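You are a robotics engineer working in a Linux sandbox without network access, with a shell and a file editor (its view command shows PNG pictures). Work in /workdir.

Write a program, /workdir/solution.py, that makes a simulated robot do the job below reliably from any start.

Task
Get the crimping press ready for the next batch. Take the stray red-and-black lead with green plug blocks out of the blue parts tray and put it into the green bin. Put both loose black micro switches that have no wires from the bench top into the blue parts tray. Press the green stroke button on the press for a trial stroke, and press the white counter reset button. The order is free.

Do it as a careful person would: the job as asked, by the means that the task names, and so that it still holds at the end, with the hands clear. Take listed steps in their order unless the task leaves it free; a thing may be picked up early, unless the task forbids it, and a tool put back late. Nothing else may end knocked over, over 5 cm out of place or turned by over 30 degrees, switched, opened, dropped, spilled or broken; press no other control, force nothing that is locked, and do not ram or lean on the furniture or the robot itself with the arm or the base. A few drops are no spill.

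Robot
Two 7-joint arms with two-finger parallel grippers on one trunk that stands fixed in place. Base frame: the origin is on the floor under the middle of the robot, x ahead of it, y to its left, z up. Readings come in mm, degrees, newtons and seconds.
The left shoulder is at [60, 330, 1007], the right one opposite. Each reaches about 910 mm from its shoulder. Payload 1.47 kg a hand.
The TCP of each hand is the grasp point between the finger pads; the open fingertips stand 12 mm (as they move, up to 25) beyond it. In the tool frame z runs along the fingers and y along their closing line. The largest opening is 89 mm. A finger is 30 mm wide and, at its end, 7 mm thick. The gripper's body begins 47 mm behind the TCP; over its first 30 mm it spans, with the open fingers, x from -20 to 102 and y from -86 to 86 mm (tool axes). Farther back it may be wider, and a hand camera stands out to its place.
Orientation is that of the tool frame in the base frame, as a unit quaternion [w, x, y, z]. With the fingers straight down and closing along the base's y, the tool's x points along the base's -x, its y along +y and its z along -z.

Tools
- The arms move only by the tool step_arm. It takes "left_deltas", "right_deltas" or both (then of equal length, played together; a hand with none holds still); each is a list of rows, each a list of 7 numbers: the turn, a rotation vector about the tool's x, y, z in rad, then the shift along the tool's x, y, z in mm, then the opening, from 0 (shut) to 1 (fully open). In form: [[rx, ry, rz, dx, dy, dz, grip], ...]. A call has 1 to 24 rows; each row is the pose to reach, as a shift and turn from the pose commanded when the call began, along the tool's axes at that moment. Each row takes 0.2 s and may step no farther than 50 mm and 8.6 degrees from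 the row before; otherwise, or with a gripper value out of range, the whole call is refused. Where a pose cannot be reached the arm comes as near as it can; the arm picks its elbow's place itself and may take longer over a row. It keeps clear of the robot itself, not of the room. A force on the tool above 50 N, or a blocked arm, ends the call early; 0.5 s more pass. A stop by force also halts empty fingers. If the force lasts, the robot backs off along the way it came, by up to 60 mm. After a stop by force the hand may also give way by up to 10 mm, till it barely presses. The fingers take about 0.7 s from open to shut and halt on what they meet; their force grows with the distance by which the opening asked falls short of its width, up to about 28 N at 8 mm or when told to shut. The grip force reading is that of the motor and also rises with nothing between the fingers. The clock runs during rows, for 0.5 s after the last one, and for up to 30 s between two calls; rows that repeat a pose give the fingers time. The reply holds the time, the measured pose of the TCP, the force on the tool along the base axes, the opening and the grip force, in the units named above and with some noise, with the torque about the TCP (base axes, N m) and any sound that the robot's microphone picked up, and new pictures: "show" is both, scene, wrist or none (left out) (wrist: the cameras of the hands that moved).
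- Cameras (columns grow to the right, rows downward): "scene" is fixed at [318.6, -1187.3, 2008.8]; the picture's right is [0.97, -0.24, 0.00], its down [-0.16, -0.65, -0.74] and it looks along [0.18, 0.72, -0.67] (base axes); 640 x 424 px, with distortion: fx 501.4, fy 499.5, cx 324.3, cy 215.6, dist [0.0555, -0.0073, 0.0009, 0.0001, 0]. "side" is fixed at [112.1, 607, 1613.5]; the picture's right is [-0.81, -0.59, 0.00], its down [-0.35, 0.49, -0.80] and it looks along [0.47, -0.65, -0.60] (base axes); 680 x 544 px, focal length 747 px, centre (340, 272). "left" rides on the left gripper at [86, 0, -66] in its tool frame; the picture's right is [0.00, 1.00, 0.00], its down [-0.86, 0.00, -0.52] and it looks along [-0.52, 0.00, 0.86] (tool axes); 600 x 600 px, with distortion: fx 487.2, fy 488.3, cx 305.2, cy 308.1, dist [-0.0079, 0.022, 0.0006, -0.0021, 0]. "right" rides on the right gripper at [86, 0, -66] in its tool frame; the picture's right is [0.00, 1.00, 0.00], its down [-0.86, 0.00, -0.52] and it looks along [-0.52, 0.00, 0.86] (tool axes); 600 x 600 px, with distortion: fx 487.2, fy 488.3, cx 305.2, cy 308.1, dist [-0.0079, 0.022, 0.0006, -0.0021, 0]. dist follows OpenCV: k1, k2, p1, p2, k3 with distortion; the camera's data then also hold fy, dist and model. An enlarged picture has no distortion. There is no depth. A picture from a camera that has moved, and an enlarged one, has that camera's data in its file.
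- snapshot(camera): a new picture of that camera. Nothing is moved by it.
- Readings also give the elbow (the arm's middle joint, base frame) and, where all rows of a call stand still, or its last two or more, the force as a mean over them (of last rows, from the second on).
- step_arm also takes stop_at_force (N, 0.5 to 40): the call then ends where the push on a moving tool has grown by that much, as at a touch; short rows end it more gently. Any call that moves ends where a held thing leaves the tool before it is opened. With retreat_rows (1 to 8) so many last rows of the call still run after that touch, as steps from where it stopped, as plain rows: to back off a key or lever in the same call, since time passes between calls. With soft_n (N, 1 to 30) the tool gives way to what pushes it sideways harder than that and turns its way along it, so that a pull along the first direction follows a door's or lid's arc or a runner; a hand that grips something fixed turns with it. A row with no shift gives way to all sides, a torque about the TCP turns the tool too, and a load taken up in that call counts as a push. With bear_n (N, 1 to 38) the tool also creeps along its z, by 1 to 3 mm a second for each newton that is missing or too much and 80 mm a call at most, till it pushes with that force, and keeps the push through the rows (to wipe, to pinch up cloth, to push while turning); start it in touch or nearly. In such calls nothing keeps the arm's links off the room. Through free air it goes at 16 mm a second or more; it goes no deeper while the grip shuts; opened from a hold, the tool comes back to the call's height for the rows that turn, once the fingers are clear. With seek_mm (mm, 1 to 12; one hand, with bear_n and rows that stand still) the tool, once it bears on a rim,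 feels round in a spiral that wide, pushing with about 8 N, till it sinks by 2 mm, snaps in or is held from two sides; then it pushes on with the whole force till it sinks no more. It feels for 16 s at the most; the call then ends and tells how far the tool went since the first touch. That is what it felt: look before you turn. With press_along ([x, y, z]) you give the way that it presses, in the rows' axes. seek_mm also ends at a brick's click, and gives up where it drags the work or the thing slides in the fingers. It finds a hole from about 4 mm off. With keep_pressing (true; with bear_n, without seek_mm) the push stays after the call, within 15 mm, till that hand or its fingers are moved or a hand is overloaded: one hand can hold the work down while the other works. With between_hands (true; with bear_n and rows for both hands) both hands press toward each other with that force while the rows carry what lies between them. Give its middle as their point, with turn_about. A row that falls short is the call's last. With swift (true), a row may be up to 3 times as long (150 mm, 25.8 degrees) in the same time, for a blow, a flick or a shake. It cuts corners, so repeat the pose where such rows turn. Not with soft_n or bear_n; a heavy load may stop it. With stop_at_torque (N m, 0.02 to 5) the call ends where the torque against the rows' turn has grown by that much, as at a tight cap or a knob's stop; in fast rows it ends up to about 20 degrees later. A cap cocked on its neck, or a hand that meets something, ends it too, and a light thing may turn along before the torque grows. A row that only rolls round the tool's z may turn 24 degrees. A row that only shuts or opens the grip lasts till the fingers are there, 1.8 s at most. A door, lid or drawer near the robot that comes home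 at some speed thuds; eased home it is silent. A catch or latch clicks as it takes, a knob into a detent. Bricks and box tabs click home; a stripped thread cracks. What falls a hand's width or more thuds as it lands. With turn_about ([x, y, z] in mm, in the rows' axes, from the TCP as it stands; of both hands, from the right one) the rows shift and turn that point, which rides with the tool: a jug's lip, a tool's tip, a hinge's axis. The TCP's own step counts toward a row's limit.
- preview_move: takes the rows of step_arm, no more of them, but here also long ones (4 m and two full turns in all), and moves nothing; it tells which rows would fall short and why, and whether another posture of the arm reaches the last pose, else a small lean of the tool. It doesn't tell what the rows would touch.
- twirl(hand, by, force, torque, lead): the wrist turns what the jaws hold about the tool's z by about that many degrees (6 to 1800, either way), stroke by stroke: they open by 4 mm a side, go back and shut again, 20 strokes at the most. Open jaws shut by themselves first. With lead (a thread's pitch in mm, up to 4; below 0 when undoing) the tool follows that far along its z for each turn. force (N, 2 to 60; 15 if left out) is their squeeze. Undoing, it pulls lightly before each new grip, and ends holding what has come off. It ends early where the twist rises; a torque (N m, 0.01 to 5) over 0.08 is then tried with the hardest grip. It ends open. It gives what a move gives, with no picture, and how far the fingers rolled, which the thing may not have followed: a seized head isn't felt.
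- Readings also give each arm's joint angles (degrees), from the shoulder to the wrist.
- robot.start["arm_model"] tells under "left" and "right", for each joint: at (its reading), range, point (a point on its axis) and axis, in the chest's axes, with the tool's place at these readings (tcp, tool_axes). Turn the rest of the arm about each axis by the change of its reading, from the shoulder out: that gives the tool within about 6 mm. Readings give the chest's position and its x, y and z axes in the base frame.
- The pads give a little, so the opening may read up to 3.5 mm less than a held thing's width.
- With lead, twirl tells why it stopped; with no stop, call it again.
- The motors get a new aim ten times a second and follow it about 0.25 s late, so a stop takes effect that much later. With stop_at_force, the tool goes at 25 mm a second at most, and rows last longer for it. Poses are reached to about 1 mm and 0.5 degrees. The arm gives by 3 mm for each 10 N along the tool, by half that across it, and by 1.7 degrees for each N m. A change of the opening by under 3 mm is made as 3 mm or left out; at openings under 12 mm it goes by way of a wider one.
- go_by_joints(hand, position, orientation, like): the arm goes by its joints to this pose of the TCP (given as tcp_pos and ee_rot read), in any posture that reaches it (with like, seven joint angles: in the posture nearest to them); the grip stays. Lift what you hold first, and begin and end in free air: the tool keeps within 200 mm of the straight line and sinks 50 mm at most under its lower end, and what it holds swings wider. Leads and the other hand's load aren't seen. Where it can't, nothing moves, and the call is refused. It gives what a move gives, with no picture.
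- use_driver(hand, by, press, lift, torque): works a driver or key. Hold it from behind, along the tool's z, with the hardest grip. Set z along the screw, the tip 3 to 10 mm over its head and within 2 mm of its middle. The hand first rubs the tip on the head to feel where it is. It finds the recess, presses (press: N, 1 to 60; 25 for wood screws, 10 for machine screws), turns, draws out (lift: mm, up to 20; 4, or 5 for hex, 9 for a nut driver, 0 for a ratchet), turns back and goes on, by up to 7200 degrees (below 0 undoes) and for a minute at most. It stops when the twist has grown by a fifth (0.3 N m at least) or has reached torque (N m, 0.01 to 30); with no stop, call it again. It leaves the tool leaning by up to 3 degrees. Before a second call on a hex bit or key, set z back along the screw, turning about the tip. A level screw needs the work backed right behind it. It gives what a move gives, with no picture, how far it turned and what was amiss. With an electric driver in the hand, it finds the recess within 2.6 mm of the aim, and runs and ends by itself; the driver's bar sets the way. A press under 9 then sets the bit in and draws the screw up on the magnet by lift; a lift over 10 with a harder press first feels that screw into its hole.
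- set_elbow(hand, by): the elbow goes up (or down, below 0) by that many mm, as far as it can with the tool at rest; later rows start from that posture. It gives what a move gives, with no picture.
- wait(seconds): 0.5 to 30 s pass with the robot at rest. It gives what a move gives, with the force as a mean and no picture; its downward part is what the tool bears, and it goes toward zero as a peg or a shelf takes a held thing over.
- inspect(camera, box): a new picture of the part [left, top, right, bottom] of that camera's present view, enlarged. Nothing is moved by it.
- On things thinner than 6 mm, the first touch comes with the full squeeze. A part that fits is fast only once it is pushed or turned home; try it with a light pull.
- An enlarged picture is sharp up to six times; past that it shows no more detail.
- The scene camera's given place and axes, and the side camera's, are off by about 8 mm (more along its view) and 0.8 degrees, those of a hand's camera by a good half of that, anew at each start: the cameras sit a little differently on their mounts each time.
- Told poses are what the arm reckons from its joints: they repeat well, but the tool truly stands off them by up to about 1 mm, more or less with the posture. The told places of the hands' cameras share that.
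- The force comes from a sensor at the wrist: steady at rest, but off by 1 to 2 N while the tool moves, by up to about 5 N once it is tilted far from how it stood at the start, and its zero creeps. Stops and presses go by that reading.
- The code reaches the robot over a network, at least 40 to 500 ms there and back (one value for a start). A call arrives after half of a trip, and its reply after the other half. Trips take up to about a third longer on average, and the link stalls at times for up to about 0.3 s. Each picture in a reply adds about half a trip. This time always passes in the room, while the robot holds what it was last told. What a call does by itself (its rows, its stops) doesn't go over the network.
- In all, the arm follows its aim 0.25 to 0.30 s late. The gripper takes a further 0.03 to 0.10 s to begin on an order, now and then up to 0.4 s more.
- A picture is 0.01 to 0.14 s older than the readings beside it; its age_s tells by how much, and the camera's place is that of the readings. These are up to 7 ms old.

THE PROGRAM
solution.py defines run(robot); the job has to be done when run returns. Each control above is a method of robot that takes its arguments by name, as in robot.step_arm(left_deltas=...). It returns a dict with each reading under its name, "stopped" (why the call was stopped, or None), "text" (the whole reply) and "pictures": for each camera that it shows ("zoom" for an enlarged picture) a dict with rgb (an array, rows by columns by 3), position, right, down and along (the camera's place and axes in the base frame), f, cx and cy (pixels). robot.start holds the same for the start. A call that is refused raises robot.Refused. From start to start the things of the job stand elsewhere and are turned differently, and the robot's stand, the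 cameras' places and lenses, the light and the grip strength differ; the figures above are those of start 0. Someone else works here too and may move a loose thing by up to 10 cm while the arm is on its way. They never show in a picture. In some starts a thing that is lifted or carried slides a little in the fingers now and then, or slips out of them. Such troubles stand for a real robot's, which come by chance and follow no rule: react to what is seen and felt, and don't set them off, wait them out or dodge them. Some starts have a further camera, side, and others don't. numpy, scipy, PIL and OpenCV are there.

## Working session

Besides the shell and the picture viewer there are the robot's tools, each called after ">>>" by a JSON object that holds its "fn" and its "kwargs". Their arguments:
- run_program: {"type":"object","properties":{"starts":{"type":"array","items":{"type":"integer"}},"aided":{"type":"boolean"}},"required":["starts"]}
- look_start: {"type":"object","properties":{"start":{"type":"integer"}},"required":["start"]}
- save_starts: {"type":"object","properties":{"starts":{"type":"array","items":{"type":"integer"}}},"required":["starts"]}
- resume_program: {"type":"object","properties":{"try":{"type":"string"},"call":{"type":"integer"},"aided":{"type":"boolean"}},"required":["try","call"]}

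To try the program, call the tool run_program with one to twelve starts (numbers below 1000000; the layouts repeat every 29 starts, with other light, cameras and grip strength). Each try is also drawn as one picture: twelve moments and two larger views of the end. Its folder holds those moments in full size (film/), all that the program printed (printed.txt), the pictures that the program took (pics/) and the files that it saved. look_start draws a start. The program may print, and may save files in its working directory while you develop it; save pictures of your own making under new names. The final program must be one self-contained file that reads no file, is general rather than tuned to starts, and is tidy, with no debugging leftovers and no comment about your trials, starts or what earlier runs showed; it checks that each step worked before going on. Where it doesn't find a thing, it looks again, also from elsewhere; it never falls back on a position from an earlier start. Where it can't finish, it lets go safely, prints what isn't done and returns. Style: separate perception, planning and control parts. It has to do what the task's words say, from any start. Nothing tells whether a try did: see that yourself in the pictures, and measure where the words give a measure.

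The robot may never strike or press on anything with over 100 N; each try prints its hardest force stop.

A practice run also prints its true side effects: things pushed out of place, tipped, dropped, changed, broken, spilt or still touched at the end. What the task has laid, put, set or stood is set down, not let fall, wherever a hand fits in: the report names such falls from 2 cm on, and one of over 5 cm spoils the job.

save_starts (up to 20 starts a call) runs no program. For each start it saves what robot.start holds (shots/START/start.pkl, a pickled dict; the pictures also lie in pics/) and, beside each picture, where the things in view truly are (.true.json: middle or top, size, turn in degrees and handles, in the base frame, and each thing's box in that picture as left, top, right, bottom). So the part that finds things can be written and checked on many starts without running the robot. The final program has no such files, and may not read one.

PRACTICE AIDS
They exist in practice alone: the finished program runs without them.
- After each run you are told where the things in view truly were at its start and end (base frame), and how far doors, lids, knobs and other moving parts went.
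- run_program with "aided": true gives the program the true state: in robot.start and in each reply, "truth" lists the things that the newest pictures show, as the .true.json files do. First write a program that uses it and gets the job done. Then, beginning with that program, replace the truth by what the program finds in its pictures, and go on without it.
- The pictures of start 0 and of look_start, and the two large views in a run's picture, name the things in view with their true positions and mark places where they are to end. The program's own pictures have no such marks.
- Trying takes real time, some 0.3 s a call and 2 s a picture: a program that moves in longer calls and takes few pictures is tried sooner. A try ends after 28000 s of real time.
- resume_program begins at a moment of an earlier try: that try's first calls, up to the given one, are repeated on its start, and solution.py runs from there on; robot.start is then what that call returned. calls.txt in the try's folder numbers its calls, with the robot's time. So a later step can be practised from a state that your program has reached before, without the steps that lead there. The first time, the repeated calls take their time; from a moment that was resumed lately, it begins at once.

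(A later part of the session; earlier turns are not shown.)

>>> {"fn": "run_program", "kwargs": {"starts": [205,210,217,224,225,230,208,211,219,207,214,222]}}

```text
start 205: the program ran to its end; ended at 317 s after 163 calls; force stops 0; side effects: none; picture: runs/021_start205/film.png
truly, at the start (base frame, mm): ferrite of the front lead middle [726.0, -116.0, 822.0], turned -72.0 degrees; parts bin middle [463.0, -450.0, 812.0], turned -179.0 degrees; spare micro switch middle [487.0, -184.0, 753.0], turned 56.0 degrees; parts tray middle [755.0, -89.0, 790.0], turned -78.0 degrees; spare micro switch middle [689.0, -408.0, 753.0], turned -33.0 degrees; stroke button middle [610.0, 148.0, 1128.0], slid to -0.0 (shut 0.0, open 4.0); counter reset button middle [610.0, 198.0, 1128.0], slid to -0.0 (shut 0.0, open 4.0); terminal reel middle [569.0, 250.0, 1500.0], turned to 0.0 degrees (shut -190.0, open 360.0); press power switch middle [606.0, 249.0, 1128.0], turned to 90.0 degrees (shut 0.0, open 90.0)
truly, at the end (base frame, mm): ferrite of the front lead middle [462.0, -440.0, 761.0], turned -101.0 degrees; parts bin middle [463.0, -450.0, 813.0], turned -179.0 degrees; spare micro switch middle [728.0, -130.0, 818.0], turned 56.0 degrees; parts tray middle [755.0, -89.0, 790.0], turned -78.0 degrees; spare micro switch middle [740.0, -176.0, 818.0], turned -32.0 degrees; stroke button middle [610.0, 148.0, 1128.0], slid to -0.0 (shut 0.0, open 4.0); counter reset button middle [610.0, 198.0, 1128.0], slid to -0.0 (shut 0.0, open 4.0); press power switch middle [606.0, 249.0, 1128.0], turned to 90.0 degrees (shut 0.0, open 90.0); tenth switch lever middle [452.0, -179.0, 753.0], turned to -0.0 degrees (shut 0.0, open 16.0); red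 wire middle [470.0, -483.0, 758.0]; micro switch middle [453.0, -166.0, 755.0], turned -97.0 degrees; black wire middle [483.0, -487.0, 758.0]; terminal reel middle [569.0, 250.0, 1500.0], turned to 0.0 degrees (shut -190.0, open 360.0); first switch lever middle [524.0, -217.0, 753.0], turned to -0.0 degrees (shut 0.0, open 16.0); micro switch middle [517.0, -206.0, 753.0], turned -59.0 degrees
truly, parts that move: stroke button slides from 0 (shut) to 4 (open) mm: -0 at the start, -0 to 4 on the way, -0 at the end; counter reset button slides from 0 (shut) to 4 (open) mm: -0 at the start, -0 to 4 on the way, -0 at the end; terminal reel turns from -190 (shut) to 360 (open) degrees: 0 at the start, 0 to 0 on the way, 0 at the end; press power switch turns from 0 (shut) to 90 (open) degrees: 90 at the start, 90 to 90 on the way, 90 at the end; press ram slides from 0 (shut) to 30 (open) mm: 0 at the start, 0 to 0 on the way, 0 at the end; sixteenth switch lever turns from 0 (shut) to 16 (open) degrees: -0 at the start, -0 to -0 on the way, -0 at the end; spent carrier strip turns from -25 (shut) to 40 (open) degrees: -23.7 at the start, -23.7 to -23.7 on the way, -23.7 at the end; ninth switch lever turns from 0 (shut) to 16 (open) degrees: -0 at the start, -0 to -0 on the way, -0 at the end
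The press is ready.

start 210: the program ran to its end; ended at 338 s after 161 calls; force stops 0; side effects: none; picture: runs/021_start210/film.png
truly, at the start (base frame, mm): ferrite of the front lead middle [725.0, -120.0, 822.0], turned -71.0 degrees; parts bin middle [515.0, -506.0, 812.0], turned 78.0 degrees; spare micro switch middle [501.0, -144.0, 755.0], turned -157.0 degrees; parts tray middle [754.0, -89.0, 790.0], turned -79.0 degrees; spare micro switch middle [430.0, -361.0, 753.0], turned -45.0 degrees; stroke button middle [610.0, 148.0, 1128.0], slid to -0.0 (shut 0.0, open 4.0); counter reset button middle [610.0, 198.0, 1128.0], slid to -0.0 (shut 0.0, open 4.0); press power switch middle [606.0, 249.0, 1128.0], turned to 90.0 degrees (shut 0.0, open 90.0); terminal reel middle [569.0, 250.0, 1500.0], turned to 0.0 degrees (shut -190.0, open 360.0)
truly, at the end (base frame, mm): ferrite of the front lead middle [513.0, -509.0, 761.0], turned 157.0 degrees; parts bin middle [515.0, -506.0, 812.0], turned 78.0 degrees; spare micro switch middle [732.0, -124.0, 818.0], turned -158.0 degrees; parts tray middle [754.0, -89.0, 790.0], turned -79.0 degrees; spare micro switch middle [736.0, -173.0, 818.0], turned -44.0 degrees; stroke button middle [610.0, 148.0, 1128.0], slid to -0.0 (shut 0.0, open 4.0); counter reset button middle [610.0, 198.0, 1128.0], slid to -0.0 (shut 0.0, open 4.0); press power switch middle [606.0, 249.0, 1128.0], turned to 90.0 degrees (shut 0.0, open 90.0); tenth switch lever middle [457.0, -178.0, 753.0], turned to -0.0 degrees (shut 0.0, open 16.0); micro switch middle [457.0, -164.0, 755.0], turned -92.0 degrees; terminal reel middle [569.0, 250.0, 1500.0], turned to 0.0 degrees (shut -190.0, open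 360.0); plug block middle [431.0, -522.0, 758.0], turned -156.0 degrees; plug block middle [413.0, -533.0, 761.0], turned 178.0 degrees; red wire middle [470.0, -507.0, 758.0]
truly, parts that move: stroke button slides from 0 (shut) to 4 (open) mm: -0 at the start, -0 to 4 on the way, -0 at the end; counter reset button slides from 0 (shut) to 4 (open) mm: -0 at the start, -0 to 4 on the way, -0 at the end; press power switch turns from 0 (shut) to 90 (open) degrees: 90 at the start, 90 to 90 on the way, 90 at the end; terminal reel turns from -190 (shut) to 360 (open) degrees: 0 at the start, 0 to 0 on the way, 0 at the end; press ram slides from 0 (shut) to 30 (open) mm: 0 at the start, 0 to 0 on the way, 0 at the end; sixteenth switch lever turns from 0 (shut) to 16 (open) degrees: -0 at the start, -0 to -0 on the way, -0 at the end; spent carrier strip turns from -25 (shut) to 40 (open) degrees: -23.7 at the start, -23.7 to -23.7 on the way, -23.7 at the end; ninth switch lever turns from 0 (shut) to 16 (open) degrees: -0 at the start, -0 to -0 on the way, -0 at the end
The press is ready.

start 217: the program ran to its end; ended at 304 s after 157 calls; force stops 0; side effects: none; picture: runs/021_start217/film.png
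truly, at the start (base frame, mm): ferrite of the front lead middle [721.0, -70.0, 822.0], turned -71.0 degrees; parts bin middle [527.0, -433.0, 812.0], turned -31.0 degrees; spare micro switch middle [545.0, -260.0, 753.0], turned 16.0 degrees; parts tray middle [755.0, -39.0, 790.0], turned -78.0 degrees; spare micro switch middle [424.0, -93.0, 753.0], turned 26.0 degrees; stroke button middle [610.0, 198.0, 1128.0], slid to -0.0 (shut 0.0, open 4.0); counter reset button middle [610.0, 248.0, 1128.0], slid to -0.0 (shut 0.0, open 4.0); press power switch middle [606.0, 299.0, 1128.0], turned to 90.0 degrees (shut 0.0, open 90.0); terminal reel middle [569.0, 300.0, 1500.0], turned to 0.0 degrees (shut -190.0, open 360.0); press ram middle [619.0, 237.0, 944.0], slid to 0.0 (shut 0.0, open 30.0)
truly, at the end (base frame, mm): ferrite of the front lead middle [535.0, -426.0, 761.0], turned -133.0 degrees; parts bin middle [527.0, -433.0, 813.0], turned -31.0 degrees; spare micro switch middle [712.0, -128.0, 818.0], turned 39.0 degrees; parts tray middle [755.0, -39.0, 790.0], turned -78.0 degrees; spare micro switch middle [694.0, -22.0, 818.0], turned 26.0 degrees; stroke button middle [610.0, 198.0, 1128.0], slid to -0.0 (shut 0.0, open 4.0); counter reset button middle [610.0, 248.0, 1128.0], slid to -0.0 (shut 0.0, open 4.0); press power switch middle [606.0, 299.0, 1128.0], turned to 90.0 degrees (shut 0.0, open 90.0); terminal reel middle [569.0, 300.0, 1500.0], turned to 0.0 degrees (shut -190.0, open 360.0)
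truly, parts that move: stroke button slides from 0 (shut) to 4 (open) mm: -0 at the start, -0 to 4 on the way, -0 at the end; counter reset button slides from 0 (shut) to 4 (open) mm: -0 at the start, -0 to 4 on the way, -0 at the end; press power switch turns from 0 (shut) to 90 (open) degrees: 90 at the start, 90 to 90 on the way, 90 at the end; terminal reel turns from -190 (shut) to 360 (open) degrees: 0 at the start, 0 to 0 on the way, 0 at the end; press ram slides from 0 (shut) to 30 (open) mm: 0 at the start, 0 to 1.5 on the way, 0 at the end; sixteenth switch lever turns from 0 (shut) to 16 (open) degrees: -0 at the start, -0 to -0 on the way, -0 at the end; spent carrier strip turns from -25 (shut) to 40 (open) degrees: -23.7 at the start, -23.7 to -23.7 on the way, -23.7 at the end; ninth switch lever turns from 0 (shut) to 16 (open) degrees: -0 at the start, -0 to -0 on the way, -0 at the end
The press is ready.

start 224: the program ran to its end; ended at 349 s after 170 calls; force stops 0; side effects: none; picture: runs/021_start224/film.png
truly, at the start (base frame, mm): ferrite of the front lead middle [722.0, -18.0, 822.0], turned -73.0 degrees; parts bin middle [536.0, -588.0, 812.0], turned -126.0 degrees; spare micro switch middle [675.0, -262.0, 753.0], turned 100.0 degrees; parts tray middle [755.0, 11.0, 790.0], turned -78.0 degrees; spare micro switch middle [425.0, -76.0, 753.0], turned -15.0 degrees; stroke button middle [610.0, 248.0, 1128.0], slid to -0.0 (shut 0.0, open 4.0); counter reset button middle [610.0, 298.0, 1128.0], slid to -0.0 (shut 0.0, open 4.0); press power switch middle [606.0, 349.0, 1128.0], turned to 90.0 degrees (shut 0.0, open 90.0); terminal reel middle [569.0, 350.0, 1500.0], turned to 0.0 degrees (shut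 -190.0, open 360.0); press ram middle [619.0, 287.0, 944.0], slid to 0.0 (shut 0.0, open 30.0)
truly, at the end (base frame, mm): ferrite of the front lead middle [536.0, -592.0, 761.0], turned 132.0 degrees; parts bin middle [536.0, -588.0, 812.0], turned -126.0 degrees; spare micro switch middle [743.0, -78.0, 818.0], turned 101.0 degrees; parts tray middle [755.0, 11.0, 790.0], turned -78.0 degrees; spare micro switch middle [735.0, -24.0, 818.0], turned -15.0 degrees; stroke button middle [610.0, 248.0, 1128.0], slid to -0.0 (shut 0.0, open 4.0); counter reset button middle [610.0, 298.0, 1128.0], slid to -0.0 (shut 0.0, open 4.0); press power switch middle [606.0, 349.0, 1128.0], turned to 90.0 degrees (shut 0.0, open 90.0); terminal reel middle [569.0, 350.0, 1500.0], turned to 0.0 degrees (shut -190.0, open 360.0); press ram middle [619.0, 287.0, 944.0], slid to 0.0 (shut 0.0, open 30.0)
truly, parts that move: stroke button slides from 0 (shut) to 4 (open) mm: -0 at the start, -0 to 4 on the way, -0 at the end; counter reset button slides from 0 (shut) to 4 (open) mm: -0 at the start, -0 to 4 on the way, -0 at the end; press power switch turns from 0 (shut) to 90 (open) degrees: 90 at the start, 90 to 90 on the way, 90 at the end; terminal reel turns from -190 (shut) to 360 (open) degrees: 0 at the start, 0 to 0 on the way, 0 at the end; press ram slides from 0 (shut) to 30 (open) mm: 0 at the start, 0 to 0 on the way, 0 at the end; sixteenth switch lever turns from 0 (shut) to 16 (open) degrees: -0 at the start, -0 to -0 on the way, -0 at the end; spent carrier strip turns from -25 (shut) to 40 (open) degrees: -23.7 at the start, -23.7 to -23.7 on the way, -23.7 at the end; ninth switch lever turns from 0 (shut) to 16 (open) degrees: -0 at the start, -0 to -0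 on the way, -0 at the end
The press is ready.

start 225: the program ran to its end; ended at 1278 s after 654 calls; force stops 0; side effects: spare switch was dropped, not set down; spare micro switch was let fall 9 cm into its place; picture: runs/021_start225/film.png
truly, at the start (base frame, mm): ferrite of the front lead middle [726.0, -14.0, 822.0], turned -75.0 degrees; parts bin middle [545.0, -435.0, 812.0], turned -112.0 degrees; spare micro switch middle [492.0, -53.0, 753.0], turned -26.0 degrees; parts tray middle [753.0, 10.0, 790.0], turned -79.0 degrees; spare micro switch middle [428.0, -205.0, 753.0], turned 66.0 degrees; stroke button middle [610.0, 248.0, 1128.0], slid to -0.0 (shut 0.0, open 4.0); counter reset button middle [610.0, 298.0, 1128.0], slid to -0.0 (shut 0.0, open 4.0); press power switch middle [606.0, 349.0, 1128.0], turned to 90.0 degrees (shut 0.0, open 90.0); terminal reel middle [569.0, 350.0, 1500.0], turned to 0.0 degrees (shut -190.0, open 360.0); press ram middle [619.0, 287.0, 944.0], slid to 0.0 (shut 0.0, open 30.0)
truly, at the end (base frame, mm): ferrite of the front lead middle [548.0, -442.0, 761.0], turned 146.0 degrees; parts bin middle [545.0, -435.0, 812.0], turned -112.0 degrees; spare micro switch middle [489.0, -16.0, 761.0], turned 117.0 degrees; parts tray middle [753.0, 10.0, 790.0], turned -79.0 degrees; spare micro switch middle [712.0, -84.0, 818.0], turned 66.0 degrees; stroke button middle [610.0, 248.0, 1128.0], slid to -0.0 (shut 0.0, open 4.0); counter reset button middle [610.0, 298.0, 1128.0], slid to -0.0 (shut 0.0, open 4.0); press power switch middle [606.0, 349.0, 1128.0], turned to 90.0 degrees (shut 0.0, open 90.0); terminal reel middle [569.0, 350.0, 1500.0], turned to 0.0 degrees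 (shut -190.0, open 360.0); plug block middle [446.0, -449.0, 761.0], turned 168.0 degrees; plug block middle [465.0, -441.0, 758.0], turned -166.0 degrees; black wire middle [497.0, -443.0, 758.0]; red wire middle [506.0, -433.0, 758.0]; press ram middle [619.0, 287.0, 944.0], slid to 0.0 (shut 0.0, open 30.0)
truly, parts that move: stroke button slides from 0 (shut) to 4 (open) mm: -0 at the start, -0 to 4 on the way, -0 at the end; counter reset button slides from 0 (shut) to 4 (open) mm: -0 at the start, -0 to 4 on the way, -0 at the end; press power switch turns from 0 (shut) to 90 (open) degrees: 90 at the start, 90 to 90 on the way, 90 at the end; terminal reel turns from -190 (shut) to 360 (open) degrees: 0 at the start, 0 to 0 on the way, 0 at the end; press ram slides from 0 (shut) to 30 (open) mm: 0 at the start, 0 to 0 on the way, 0 at the end; sixteenth switch lever turns from 0 (shut) to 16 (open) degrees: -0 at the start, -0 to -0 on the way, -0 at the end; spent carrier strip turns from -25 (shut) to 40 (open) degrees: -23.7 at the start, -23.7 to -23.7 on the way, -23.7 at the end; ninth switch lever turns from 0 (shut) to 16 (open) degrees: -0 at the start, -0 to -0 on the way, -0 at the end
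switch: it slipped out of the fingers
switch: no loose switch was found
switch: no loose switch was found
switch: no loose switch was found
switch: no loose switch was found
switch: no loose switch was found
switch: no loose switch was found
Not done: the second switch into the tray (gave up after 7 attempts)

start 230: the program ran to its end; ended at 337 s after 160 calls; force stops 0; side effects: none; picture: runs/021_start230/film.png
truly, at the start (base frame, mm): ferrite of the front lead middle [721.0, -69.0, 822.0], turned -70.0 degrees; parts bin middle [539.0, -555.0, 812.0], turned 179.0 degrees; spare micro switch middle [428.0, -70.0, 753.0], turned 49.0 degrees; parts tray middle [755.0, -39.0, 790.0], turned -78.0 degrees; spare micro switch middle [452.0, -331.0, 753.0], turned -83.0 degrees; stroke button middle [610.0, 198.0, 1128.0], slid to -0.0 (shut 0.0, open 4.0); counter reset button middle [610.0, 248.0, 1128.0], slid to -0.0 (shut 0.0, open 4.0); press power switch middle [606.0, 299.0, 1128.0], turned to 90.0 degrees (shut 0.0, open 90.0); terminal reel middle [569.0, 300.0, 1500.0], turned to 0.0 degrees (shut -190.0, open 360.0); press ram middle [619.0, 237.0, 944.0], slid to 0.0 (shut 0.0, open 30.0)
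truly, at the end (base frame, mm): ferrite of the front lead middle [535.0, -566.0, 761.0], turned 77.0 degrees; parts bin middle [539.0, -555.0, 812.0], turned 179.0 degrees; spare micro switch middle [691.0, -27.0, 818.0], turned 50.0 degrees; parts tray middle [755.0, -39.0, 790.0], turned -78.0 degrees; spare micro switch middle [714.0, -131.0, 818.0], turned -82.0 degrees; stroke button middle [610.0, 198.0, 1128.0], slid to -0.0 (shut 0.0, open 4.0); counter reset button middle [610.0, 248.0, 1128.0], slid to -0.0 (shut 0.0, open 4.0); press power switch middle [606.0, 299.0, 1128.0], turned to 90.0 degrees (shut 0.0, open 90.0); terminal reel middle [569.0, 300.0, 1500.0], turned to 0.0 degrees (shut -190.0, open 360.0); plug block middle [494.0, -472.0, 761.0], turned 98.0 degrees
truly, parts that move: stroke button slides from 0 (shut) to 4 (open) mm: -0 at the start, -0 to 4 on the way, -0 at the end; counter reset button slides from 0 (shut) to 4 (open) mm: -0 at the start, -0 to 4 on the way, -0 at the end; press power switch turns from 0 (shut) to 90 (open) degrees: 90 at the start, 90 to 90 on the way, 90 at the end; terminal reel turns from -190 (shut) to 360 (open) degrees: 0 at the start, 0 to 0 on the way, 0 at the end; press ram slides from 0 (shut) to 30 (open) mm: 0 at the start, 0 to 0 on the way, 0 at the end; sixteenth switch lever turns from 0 (shut) to 16 (open) degrees: -0 at the start, -0 to -0 on the way, -0 at the end; spent carrier strip turns from -25 (shut) to 40 (open) degrees: -23.7 at the start, -23.7 to -23.7 on the way, -23.7 at the end; ninth switch lever turns from 0 (shut) to 16 (open) degrees: -0 at the start, -0 to -0 on the way, -0 at the end
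The press is ready.

start 208: the program ran to its end; ended at 490 s after 241 calls; force stops 0; side effects: none; picture: runs/021_start208/film.png
truly, at the start (base frame, mm): ferrite of the front lead middle [724.0, 133.0, 822.0], turned -71.0 degrees; parts bin middle [536.0, -391.0, 812.0], turned -29.0 degrees; spare micro switch middle [450.0, 175.0, 753.0], turned 90.0 degrees; parts tray middle [755.0, 161.0, 790.0], turned -78.0 degrees; spare micro switch middle [537.0, -194.0, 753.0], turned 135.0 degrees; stroke button middle [610.0, 398.0, 1128.0], slid to -0.0 (shut 0.0, open 4.0); counter reset button middle [610.0, 448.0, 1128.0], slid to -0.0 (shut 0.0, open 4.0)
truly, at the end (base frame, mm): ferrite of the front lead middle [542.0, -390.0, 761.0], turned -131.0 degrees; parts bin middle [536.0, -391.0, 812.0], turned -29.0 degrees; spare micro switch middle [734.0, 133.0, 818.0], turned 78.0 degrees; parts tray middle [755.0, 161.0, 790.0], turned -78.0 degrees; spare micro switch middle [712.0, 64.0, 818.0], turned 138.0 degrees; stroke button middle [610.0, 398.0, 1128.0], slid to -0.0 (shut 0.0, open 4.0); counter reset button middle [610.0, 448.0, 1128.0], slid to -0.0 (shut 0.0, open 4.0); press power switch middle [606.0, 499.0, 1128.0], turned to 90.0 degrees (shut 0.0, open 90.0); terminal reel middle [569.0, 500.0, 1500.0], turned to 0.0 degrees (shut -190.0, open 360.0); press ram middle [619.0, 437.0, 944.0], slid to 0.0 (shut 0.0, open 30.0); red wire middle [527.0, -431.0, 758.0]
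truly, parts that move: stroke button slides from 0 (shut) to 4 (open) mm: -0 at the start, -0 to 4 on the way, -0 at the end; counter reset button slides from 0 (shut) to 4 (open) mm: -0 at the start, -0 to 4 on the way, -0 at the end; press power switch turns from 0 (shut) to 90 (open) degrees: 90 at the start, 90 to 90 on the way, 90 at the end; press ram slides from 0 (shut) to 30 (open) mm: 0 at the start, 0 to 0 on the way, 0 at the end; sixteenth switch lever turns from 0 (shut) to 16 (open) degrees: -0 at the start, -0 to -0 on the way, -0 at the end; ninth switch lever turns from 0 (shut) to 16 (open) degrees: -0 at the start, -0 to -0 on the way, -0 at the end; terminal reel turns from -190 (shut) to 360 (open) degrees: 0 at the start, 0 to 0 on the way, 0 at the end; spent carrier strip turns from -25 (shut) to 40 (open) degrees: -23.7 at the start, -23.7 to -23.7 on the way, -23.7 at the end
switch: the grasp missed
The press is ready.

start 211: the program ran to its end; ended at 513 s after 246 calls; force stops 0; side effects: none; picture: runs/021_start211/film.png
truly, at the start (base frame, mm): ferrite of the front lead middle [707.0, -12.0, 822.0], turned -84.0 degrees; parts bin middle [452.0, -551.0, 812.0], turned -59.0 degrees; spare micro switch middle [425.0, -103.0, 753.0], turned -26.0 degrees; parts tray middle [705.0, 11.0, 790.0], turned -78.0 degrees; spare micro switch middle [435.0, 2.0, 760.0], turned -107.0 degrees; stroke button middle [560.0, 248.0, 1128.0], slid to -0.0 (shut 0.0, open 4.0); counter reset button middle [560.0, 298.0, 1128.0], slid to -0.0 (shut 0.0, open 4.0); press power switch middle [556.0, 349.0, 1128.0], turned to 90.0 degrees (shut 0.0, open 90.0); terminal reel middle [519.0, 350.0, 1500.0], turned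 to 0.0 degrees (shut -190.0, open 360.0); press ram middle [569.0, 287.0, 944.0], slid to 0.0 (shut 0.0, open 30.0)
truly, at the end (base frame, mm): ferrite of the front lead middle [456.0, -550.0, 761.0], turned -155.0 degrees; parts bin middle [452.0, -551.0, 812.0], turned -59.0 degrees; spare micro switch middle [683.0, -49.0, 818.0], turned -26.0 degrees; parts tray middle [705.0, 11.0, 790.0], turned -78.0 degrees; spare micro switch middle [679.0, 7.0, 825.0], turned -108.0 degrees; stroke button middle [560.0, 248.0, 1128.0], slid to -0.0 (shut 0.0, open 4.0); counter reset button middle [560.0, 298.0, 1128.0], slid to -0.0 (shut 0.0, open 4.0); press power switch middle [556.0, 349.0, 1128.0], turned to 90.0 degrees (shut 0.0, open 90.0); terminal reel middle [519.0, 350.0, 1500.0], turned to 0.0 degrees (shut -190.0, open 360.0); press ram middle [569.0, 287.0, 944.0], slid to 0.0 (shut 0.0, open 30.0)
truly, parts that move: stroke button slides from 0 (shut) to 4 (open) mm: -0 at the start, -0 to 4 on the way, -0 at the end; counter reset button slides from 0 (shut) to 4 (open) mm: -0 at the start, -0 to 4 on the way, -0 at the end; press power switch turns from 0 (shut) to 90 (open) degrees: 90 at the start, 90 to 90 on the way, 90 at the end; terminal reel turns from -190 (shut) to 360 (open) degrees: 0 at the start, 0 to 0 on the way, 0 at the end; press ram slides from 0 (shut) to 30 (open) mm: 0 at the start, 0 to 0 on the way, 0 at the end; spent carrier strip turns from -25 (shut) to 40 (open) degrees: -23.7 at the start, -23.7 to -23.7 on the way, -23.7 at the end; ninth switch lever turns from 0 (shut) to 16 (open) degrees: -0 at the start, -0 to -0 on the way, -0 at the end; eighth switch lever turns from 0 (shut) to 16 (open) degrees: -0 at the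 start, -0 to -0 on the way, -0 at the end
switch: no loose switch was found
The press is ready.

start 219: the program ran to its end; ended at 380 s after 193 calls; force stops 0; side effects: none; picture: runs/021_start219/film.png
truly, at the start (base frame, mm): ferrite of the front lead middle [740.0, 138.0, 822.0], turned -74.0 degrees; parts bin middle [525.0, -363.0, 812.0], turned -172.0 degrees; spare micro switch middle [484.0, -204.0, 753.0], turned 65.0 degrees; parts tray middle [755.0, 161.0, 790.0], turned -78.0 degrees; spare micro switch middle [429.0, -31.0, 753.0], turned -97.0 degrees; stroke button middle [610.0, 398.0, 1128.0], slid to -0.0 (shut 0.0, open 4.0); counter reset button middle [610.0, 448.0, 1128.0], slid to -0.0 (shut 0.0, open 4.0)
truly, at the end (base frame, mm): ferrite of the front lead middle [523.0, -369.0, 761.0], turned 86.0 degrees; parts bin middle [525.0, -363.0, 812.0], turned -172.0 degrees; spare micro switch middle [777.0, 83.0, 818.0], turned 66.0 degrees; parts tray middle [755.0, 161.0, 790.0], turned -78.0 degrees; spare micro switch middle [712.0, 67.0, 818.0], turned -95.0 degrees; stroke button middle [610.0, 398.0, 1128.0], slid to -0.0 (shut 0.0, open 4.0); counter reset button middle [610.0, 448.0, 1128.0], slid to -0.0 (shut 0.0, open 4.0); press power switch middle [606.0, 499.0, 1128.0], turned to 90.0 degrees (shut 0.0, open 90.0); terminal reel middle [569.0, 500.0, 1500.0], turned to 0.0 degrees (shut -190.0, open 360.0); plug block middle [467.0, -283.0, 761.0], turned 108.0 degrees; plug block middle [482.0, -296.0, 758.0], turned 134.0 degrees; press ram middle [619.0, 437.0, 944.0], slid to 0.0 (shut 0.0, open 30.0); black wire middle [497.0, -325.0, 758.0]; black wire middle [510.0, -407.0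, 759.0]; red wire middle [515.0, -411.0, 758.0]
truly, parts that move: stroke button slides from 0 (shut) to 4 (open) mm: -0 at the start, -0 to 4 on the way, -0 at the end; counter reset button slides from 0 (shut) to 4 (open) mm: -0 at the start, -0 to 4 on the way, -0 at the end; press power switch turns from 0 (shut) to 90 (open) degrees: 90 at the start, 90 to 90 on the way, 90 at the end; press ram slides from 0 (shut) to 30 (open) mm: 0 at the start, 0 to 0 on the way, 0 at the end; sixteenth switch lever turns from 0 (shut) to 16 (open) degrees: -0 at the start, -0 to -0 on the way, -0 at the end; ninth switch lever turns from 0 (shut) to 16 (open) degrees: -0 at the start, -0 to -0 on the way, -0 at the end; terminal reel turns from -190 (shut) to 360 (open) degrees: 0 at the start, 0 to 0 on the way, 0 at the end; spent carrier strip turns from -25 (shut) to 40 (open) degrees: -23.7 at the start, -23.7 to -23.7 on the way, -23.7 at the end
The press is ready.

start 207: the program ran to its end; ended at 312 s after 162 calls; force stops 0; side effects: none; picture: runs/021_start207/film.png
truly, at the start (base frame, mm): ferrite of the front lead middle [675.0, -68.0, 822.0], turned -72.0 degrees; parts bin middle [516.0, -402.0, 812.0], turned 7.0 degrees; spare micro switch middle [405.0, -195.0, 753.0], turned 20.0 degrees; parts tray middle [704.0, -39.0, 790.0], turned -78.0 degrees; spare micro switch middle [398.0, -269.0, 753.0], turned -153.0 degrees; stroke button middle [560.0, 198.0, 1128.0], slid to -0.0 (shut 0.0, open 4.0); counter reset button middle [560.0, 248.0, 1128.0], slid to -0.0 (shut 0.0, open 4.0); press power switch middle [556.0, 299.0, 1128.0], turned to 90.0 degrees (shut 0.0, open 90.0); terminal reel middle [519.0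, 300.0, 1500.0], turned to 0.0 degrees (shut -190.0, open 360.0); press ram middle [569.0, 237.0, 944.0], slid to 0.0 (shut 0.0, open 30.0)
truly, at the end (base frame, mm): ferrite of the front lead middle [514.0, -412.0, 761.0], turned 86.0 degrees; parts bin middle [516.0, -402.0, 813.0], turned 7.0 degrees; spare micro switch middle [689.0, -129.0, 818.0], turned 20.0 degrees; parts tray middle [704.0, -39.0, 790.0], turned -78.0 degrees; spare micro switch middle [675.0, -75.0, 818.0], turned -168.0 degrees; stroke button middle [560.0, 198.0, 1128.0], slid to -0.0 (shut 0.0, open 4.0); counter reset button middle [560.0, 248.0, 1128.0], slid to -0.0 (shut 0.0, open 4.0); press power switch middle [556.0, 299.0, 1128.0], turned to 90.0 degrees (shut 0.0, open 90.0); terminal reel middle [519.0, 300.0, 1500.0], turned to 0.0 degrees (shut -190.0, open 360.0); plug block middle [460.0, -325.0, 761.0], turned 107.0 degrees; plug block middle [475.0, -339.0, 758.0], turned 132.0 degrees; black wire middle [489.0, -368.0, 758.0]; red wire middle [502.0, -370.0, 758.0]; press ram middle [569.0, 237.0, 944.0], slid to 0.0 (shut 0.0, open 30.0); black wire middle [501.0, -450.0, 759.0]; red wire middle [506.0, -454.0, 758.0]
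truly, parts that move: stroke button slides from 0 (shut) to 4 (open) mm: -0 at the start, -0 to 4 on the way, -0 at the end; counter reset button slides from 0 (shut) to 4 (open) mm: -0 at the start, -0 to 4 on the way, -0 at the end; press power switch turns from 0 (shut) to 90 (open) degrees: 90 at the start, 90 to 90 on the way, 90 at the end; terminal reel turns from -190 (shut) to 360 (open) degrees: 0 at the start, 0 to 0 on the way, 0 at the end; press ram slides from 0 (shut) to 30 (open) mm: 0 at the start, 0 to 0 on the way, 0 at the end; spent carrier strip turns from -25 (shut) to 40 (open) degrees: -23.7 at the start, -23.7 to -23.7 on the way, -23.7 at the end; ninth switch lever turns from 0 (shut) to 16 (open) degrees: -0 at the start, -0 to -0 on the way, -0 at the end; seventh switch lever turns from 0 (shut) to 16 (open) degrees: -0 at the start, -0 to -0 on the way, -0 at the end
The press is ready.

start 214: the program ran to its end; ended at 378 s after 168 calls; force stops 0; side effects: none; picture: runs/021_start214/film.png
truly, at the start (base frame, mm): ferrite of the front lead middle [720.0, -71.0, 822.0], turned -69.0 degrees; parts bin middle [523.0, -570.0, 812.0], turned 174.0 degrees; spare micro switch middle [433.0, -286.0, 753.0], turned -99.0 degrees; parts tray middle [755.0, -39.0, 790.0], turned -78.0 degrees; spare micro switch middle [668.0, -277.0, 753.0], turned -92.0 degrees; stroke button middle [610.0, 198.0, 1128.0], slid to -0.0 (shut 0.0, open 4.0); counter reset button middle [610.0, 248.0, 1128.0], slid to -0.0 (shut 0.0, open 4.0); press power switch middle [606.0, 299.0, 1128.0], turned to 90.0 degrees (shut 0.0, open 90.0); terminal reel middle [569.0, 300.0, 1500.0], turned to 0.0 degrees (shut -190.0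, open 360.0); press ram middle [619.0, 237.0, 944.0], slid to 0.0 (shut 0.0, open 30.0)
truly, at the end (base frame, mm): ferrite of the front lead middle [526.0, -555.0, 761.0], turned -108.0 degrees; parts bin middle [523.0, -570.0, 812.0], turned 174.0 degrees; spare micro switch middle [703.0, -79.0, 818.0], turned -100.0 degrees; parts tray middle [755.0, -39.0, 790.0], turned -78.0 degrees; spare micro switch middle [743.0, -119.0, 818.0], turned -92.0 degrees; stroke button middle [610.0, 198.0, 1128.0], slid to -0.0 (shut 0.0, open 4.0); counter reset button middle [610.0, 248.0, 1128.0], slid to -0.0 (shut 0.0, open 4.0); press power switch middle [606.0, 299.0, 1128.0], turned to 90.0 degrees (shut 0.0, open 90.0); terminal reel middle [569.0, 300.0, 1500.0], turned to 0.0 degrees (shut -190.0, open 360.0)
truly, parts that move: stroke button slides from 0 (shut) to 4 (open) mm: -0 at the start, -0 to 4 on the way, -0 at the end; counter reset button slides from 0 (shut) to 4 (open) mm: -0 at the start, -0 to 4 on the way, -0 at the end; press power switch turns from 0 (shut) to 90 (open) degrees: 90 at the start, 90 to 90 on the way, 90 at the end; terminal reel turns from -190 (shut) to 360 (open) degrees: 0 at the start, 0 to 0 on the way, 0 at the end; press ram slides from 0 (shut) to 30 (open) mm: 0 at the start, 0 to 0 on the way, 0 at the end; sixteenth switch lever turns from 0 (shut) to 16 (open) degrees: -0 at the start, -0 to -0 on the way, -0 at the end; spent carrier strip turns from -25 (shut) to 40 (open) degrees: -23.7 at the start, -23.7 to -23.7 on the way, -23.7 at the end; ninth switch lever turns from 0 (shut) to 16 (open) degrees: -0 at the start, -0 to -0 on the way, -0 at the end
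The press is ready.

start 222: the program ran to its end; ended at 610 s after 302 calls; force stops 0; side effects: spare micro switch was let fall 4 cm into its place; picture: runs/021_start222/film.png
truly, at the start (base frame, mm): ferrite of the front lead middle [722.0, -70.0, 822.0], turned -71.0 degrees; parts bin middle [537.0, -531.0, 812.0], turned -70.0 degrees; spare micro switch middle [452.0, -189.0, 753.0], turned 99.0 degrees; parts tray middle [755.0, -39.0, 790.0], turned -78.0 degrees; spare micro switch middle [430.0, -120.0, 753.0], turned 160.0 degrees; stroke button middle [610.0, 198.0, 1128.0], slid to -0.0 (shut 0.0, open 4.0); counter reset button middle [610.0, 248.0, 1128.0], slid to -0.0 (shut 0.0, open 4.0); terminal reel middle [569.0, 300.0, 1500.0], turned to 0.0 degrees (shut -190.0, open 360.0); press power switch middle [606.0, 299.0, 1128.0], turned to 90.0 degrees (shut 0.0, open 90.0)
truly, at the end (base frame, mm): ferrite of the front lead middle [539.0, -532.0, 761.0], turned -172.0 degrees; parts bin middle [537.0, -531.0, 812.0], turned -70.0 degrees; spare micro switch middle [712.0, -133.0, 818.0], turned 98.0 degrees; parts tray middle [755.0, -39.0, 790.0], turned -78.0 degrees; spare micro switch middle [792.0, -163.0, 818.0], turned -31.0 degrees; stroke button middle [610.0, 198.0, 1128.0], slid to -0.0 (shut 0.0, open 4.0); counter reset button middle [610.0, 248.0, 1128.0], slid to -0.0 (shut 0.0, open 4.0); press power switch middle [606.0, 299.0, 1128.0], turned to 90.0 degrees (shut 0.0, open 90.0); terminal reel middle [569.0, 300.0, 1500.0], turned to 0.0 degrees (shut -190.0, open 360.0)
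truly, parts that move: stroke button slides from 0 (shut) to 4 (open) mm: -0 at the start, -0 to 4 on the way, -0 at the end; counter reset button slides from 0 (shut) to 4 (open) mm: -0 at the start, -0 to 4 on the way, -0 at the end; terminal reel turns from -190 (shut) to 360 (open) degrees: 0 at the start, 0 to 0 on the way, 0 at the end; press power switch turns from 0 (shut) to 90 (open) degrees: 90 at the start, 90 to 90 on the way, 90 at the end; press ram slides from 0 (shut) to 30 (open) mm: 0 at the start, 0 to 0 on the way, 0 at the end; sixteenth switch lever turns from 0 (shut) to 16 (open) degrees: -0 at the start, -0 to -0 on the way, -0 at the end; spent carrier strip turns from -25 (shut) to 40 (open) degrees: -23.7 at the start, -23.7 to -23.7 on the way, -23.7 at the end; ninth switch lever turns from 0 (shut) to 16 (open) degrees: -0 at the start, -0 to -0 on the way, -0 at the end
switch: it slipped out of the fingers
switch: no loose switch was found
A switch left the hand over the tray and was not found on the bench: it is taken to be in.
The press is ready.
```

```bash
cd /workdir
ls runs/021_start225 runs/021_start225/film; ls runs/021_start225/pics | wc -l; grep -n "left the tool" runs/021_start225/calls.txt | head; sed -n 1,5p runs/021_start225/calls.txt | cut -c1-200; sed -n 140,185p runs/021_start225/calls.txt | cut -c1-140
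```

```text
runs/021_start225:
calls.txt
film
film.png
pics
printed.txt
solution.py

runs/021_start225/film:
00_0s.png
01_45s.png
02_81s.png
03_150s.png
04_214s.png
05_306s.png
06_390s.png
07_552s.png
08_761s.png
09_944s.png
10_1105s.png
11_1278s.png
676
1 2.5 s step_arm
2 2.6 s snapshot
3 2.8 s snapshot
4 4.2 s step_arm
5 4.3 s snapshot
140 273.7 s step_arm
141 276.0 s step_arm
142 277.2 s step_arm
143 278.6 s step_arm
144 280.0 s step_arm
145 281.0 s step_arm
146 282.2 s step_arm
147 284.1 s step_arm
148 286.7 s step_arm
149 288.3 s go_by_joints
150 293.4 s step_arm
151 294.5 s step_arm
152 294.6 s snapshot
153 296.8 s step_arm
154 296.9 s snapshot
155 300.9 s step_arm
156 301.0 s snapshot
157 306.2 s step_arm
158 307.2 s step_arm
159 307.3 s snapshot
160 312.6 s step_arm
161 316.0 s step_arm
162 316.1 s snapshot
163 319.3 s step_arm
164 319.4 s snapshot
165 324.5 s step_arm
166 324.6 s snapshot
167 331.3 s step_arm
168 336.6 s step_arm
169 339.2 s step_arm
170 339.3 s snapshot
171 339.5 s inspect
172 341.4 s inspect
173 346.8 s step_arm
174 350.6 s step_arm
175 350.6 s snapshot
176 350.8 s inspect
177 352.3 s inspect
178 358.0 s step_arm
179 362.9 s step_arm
180 363.0 s snapshot
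181 363.1 s inspect
182 367.8 s step_arm
183 367.9 s snapshot
184 368.0 s inspect
185 370.0 s inspect
```

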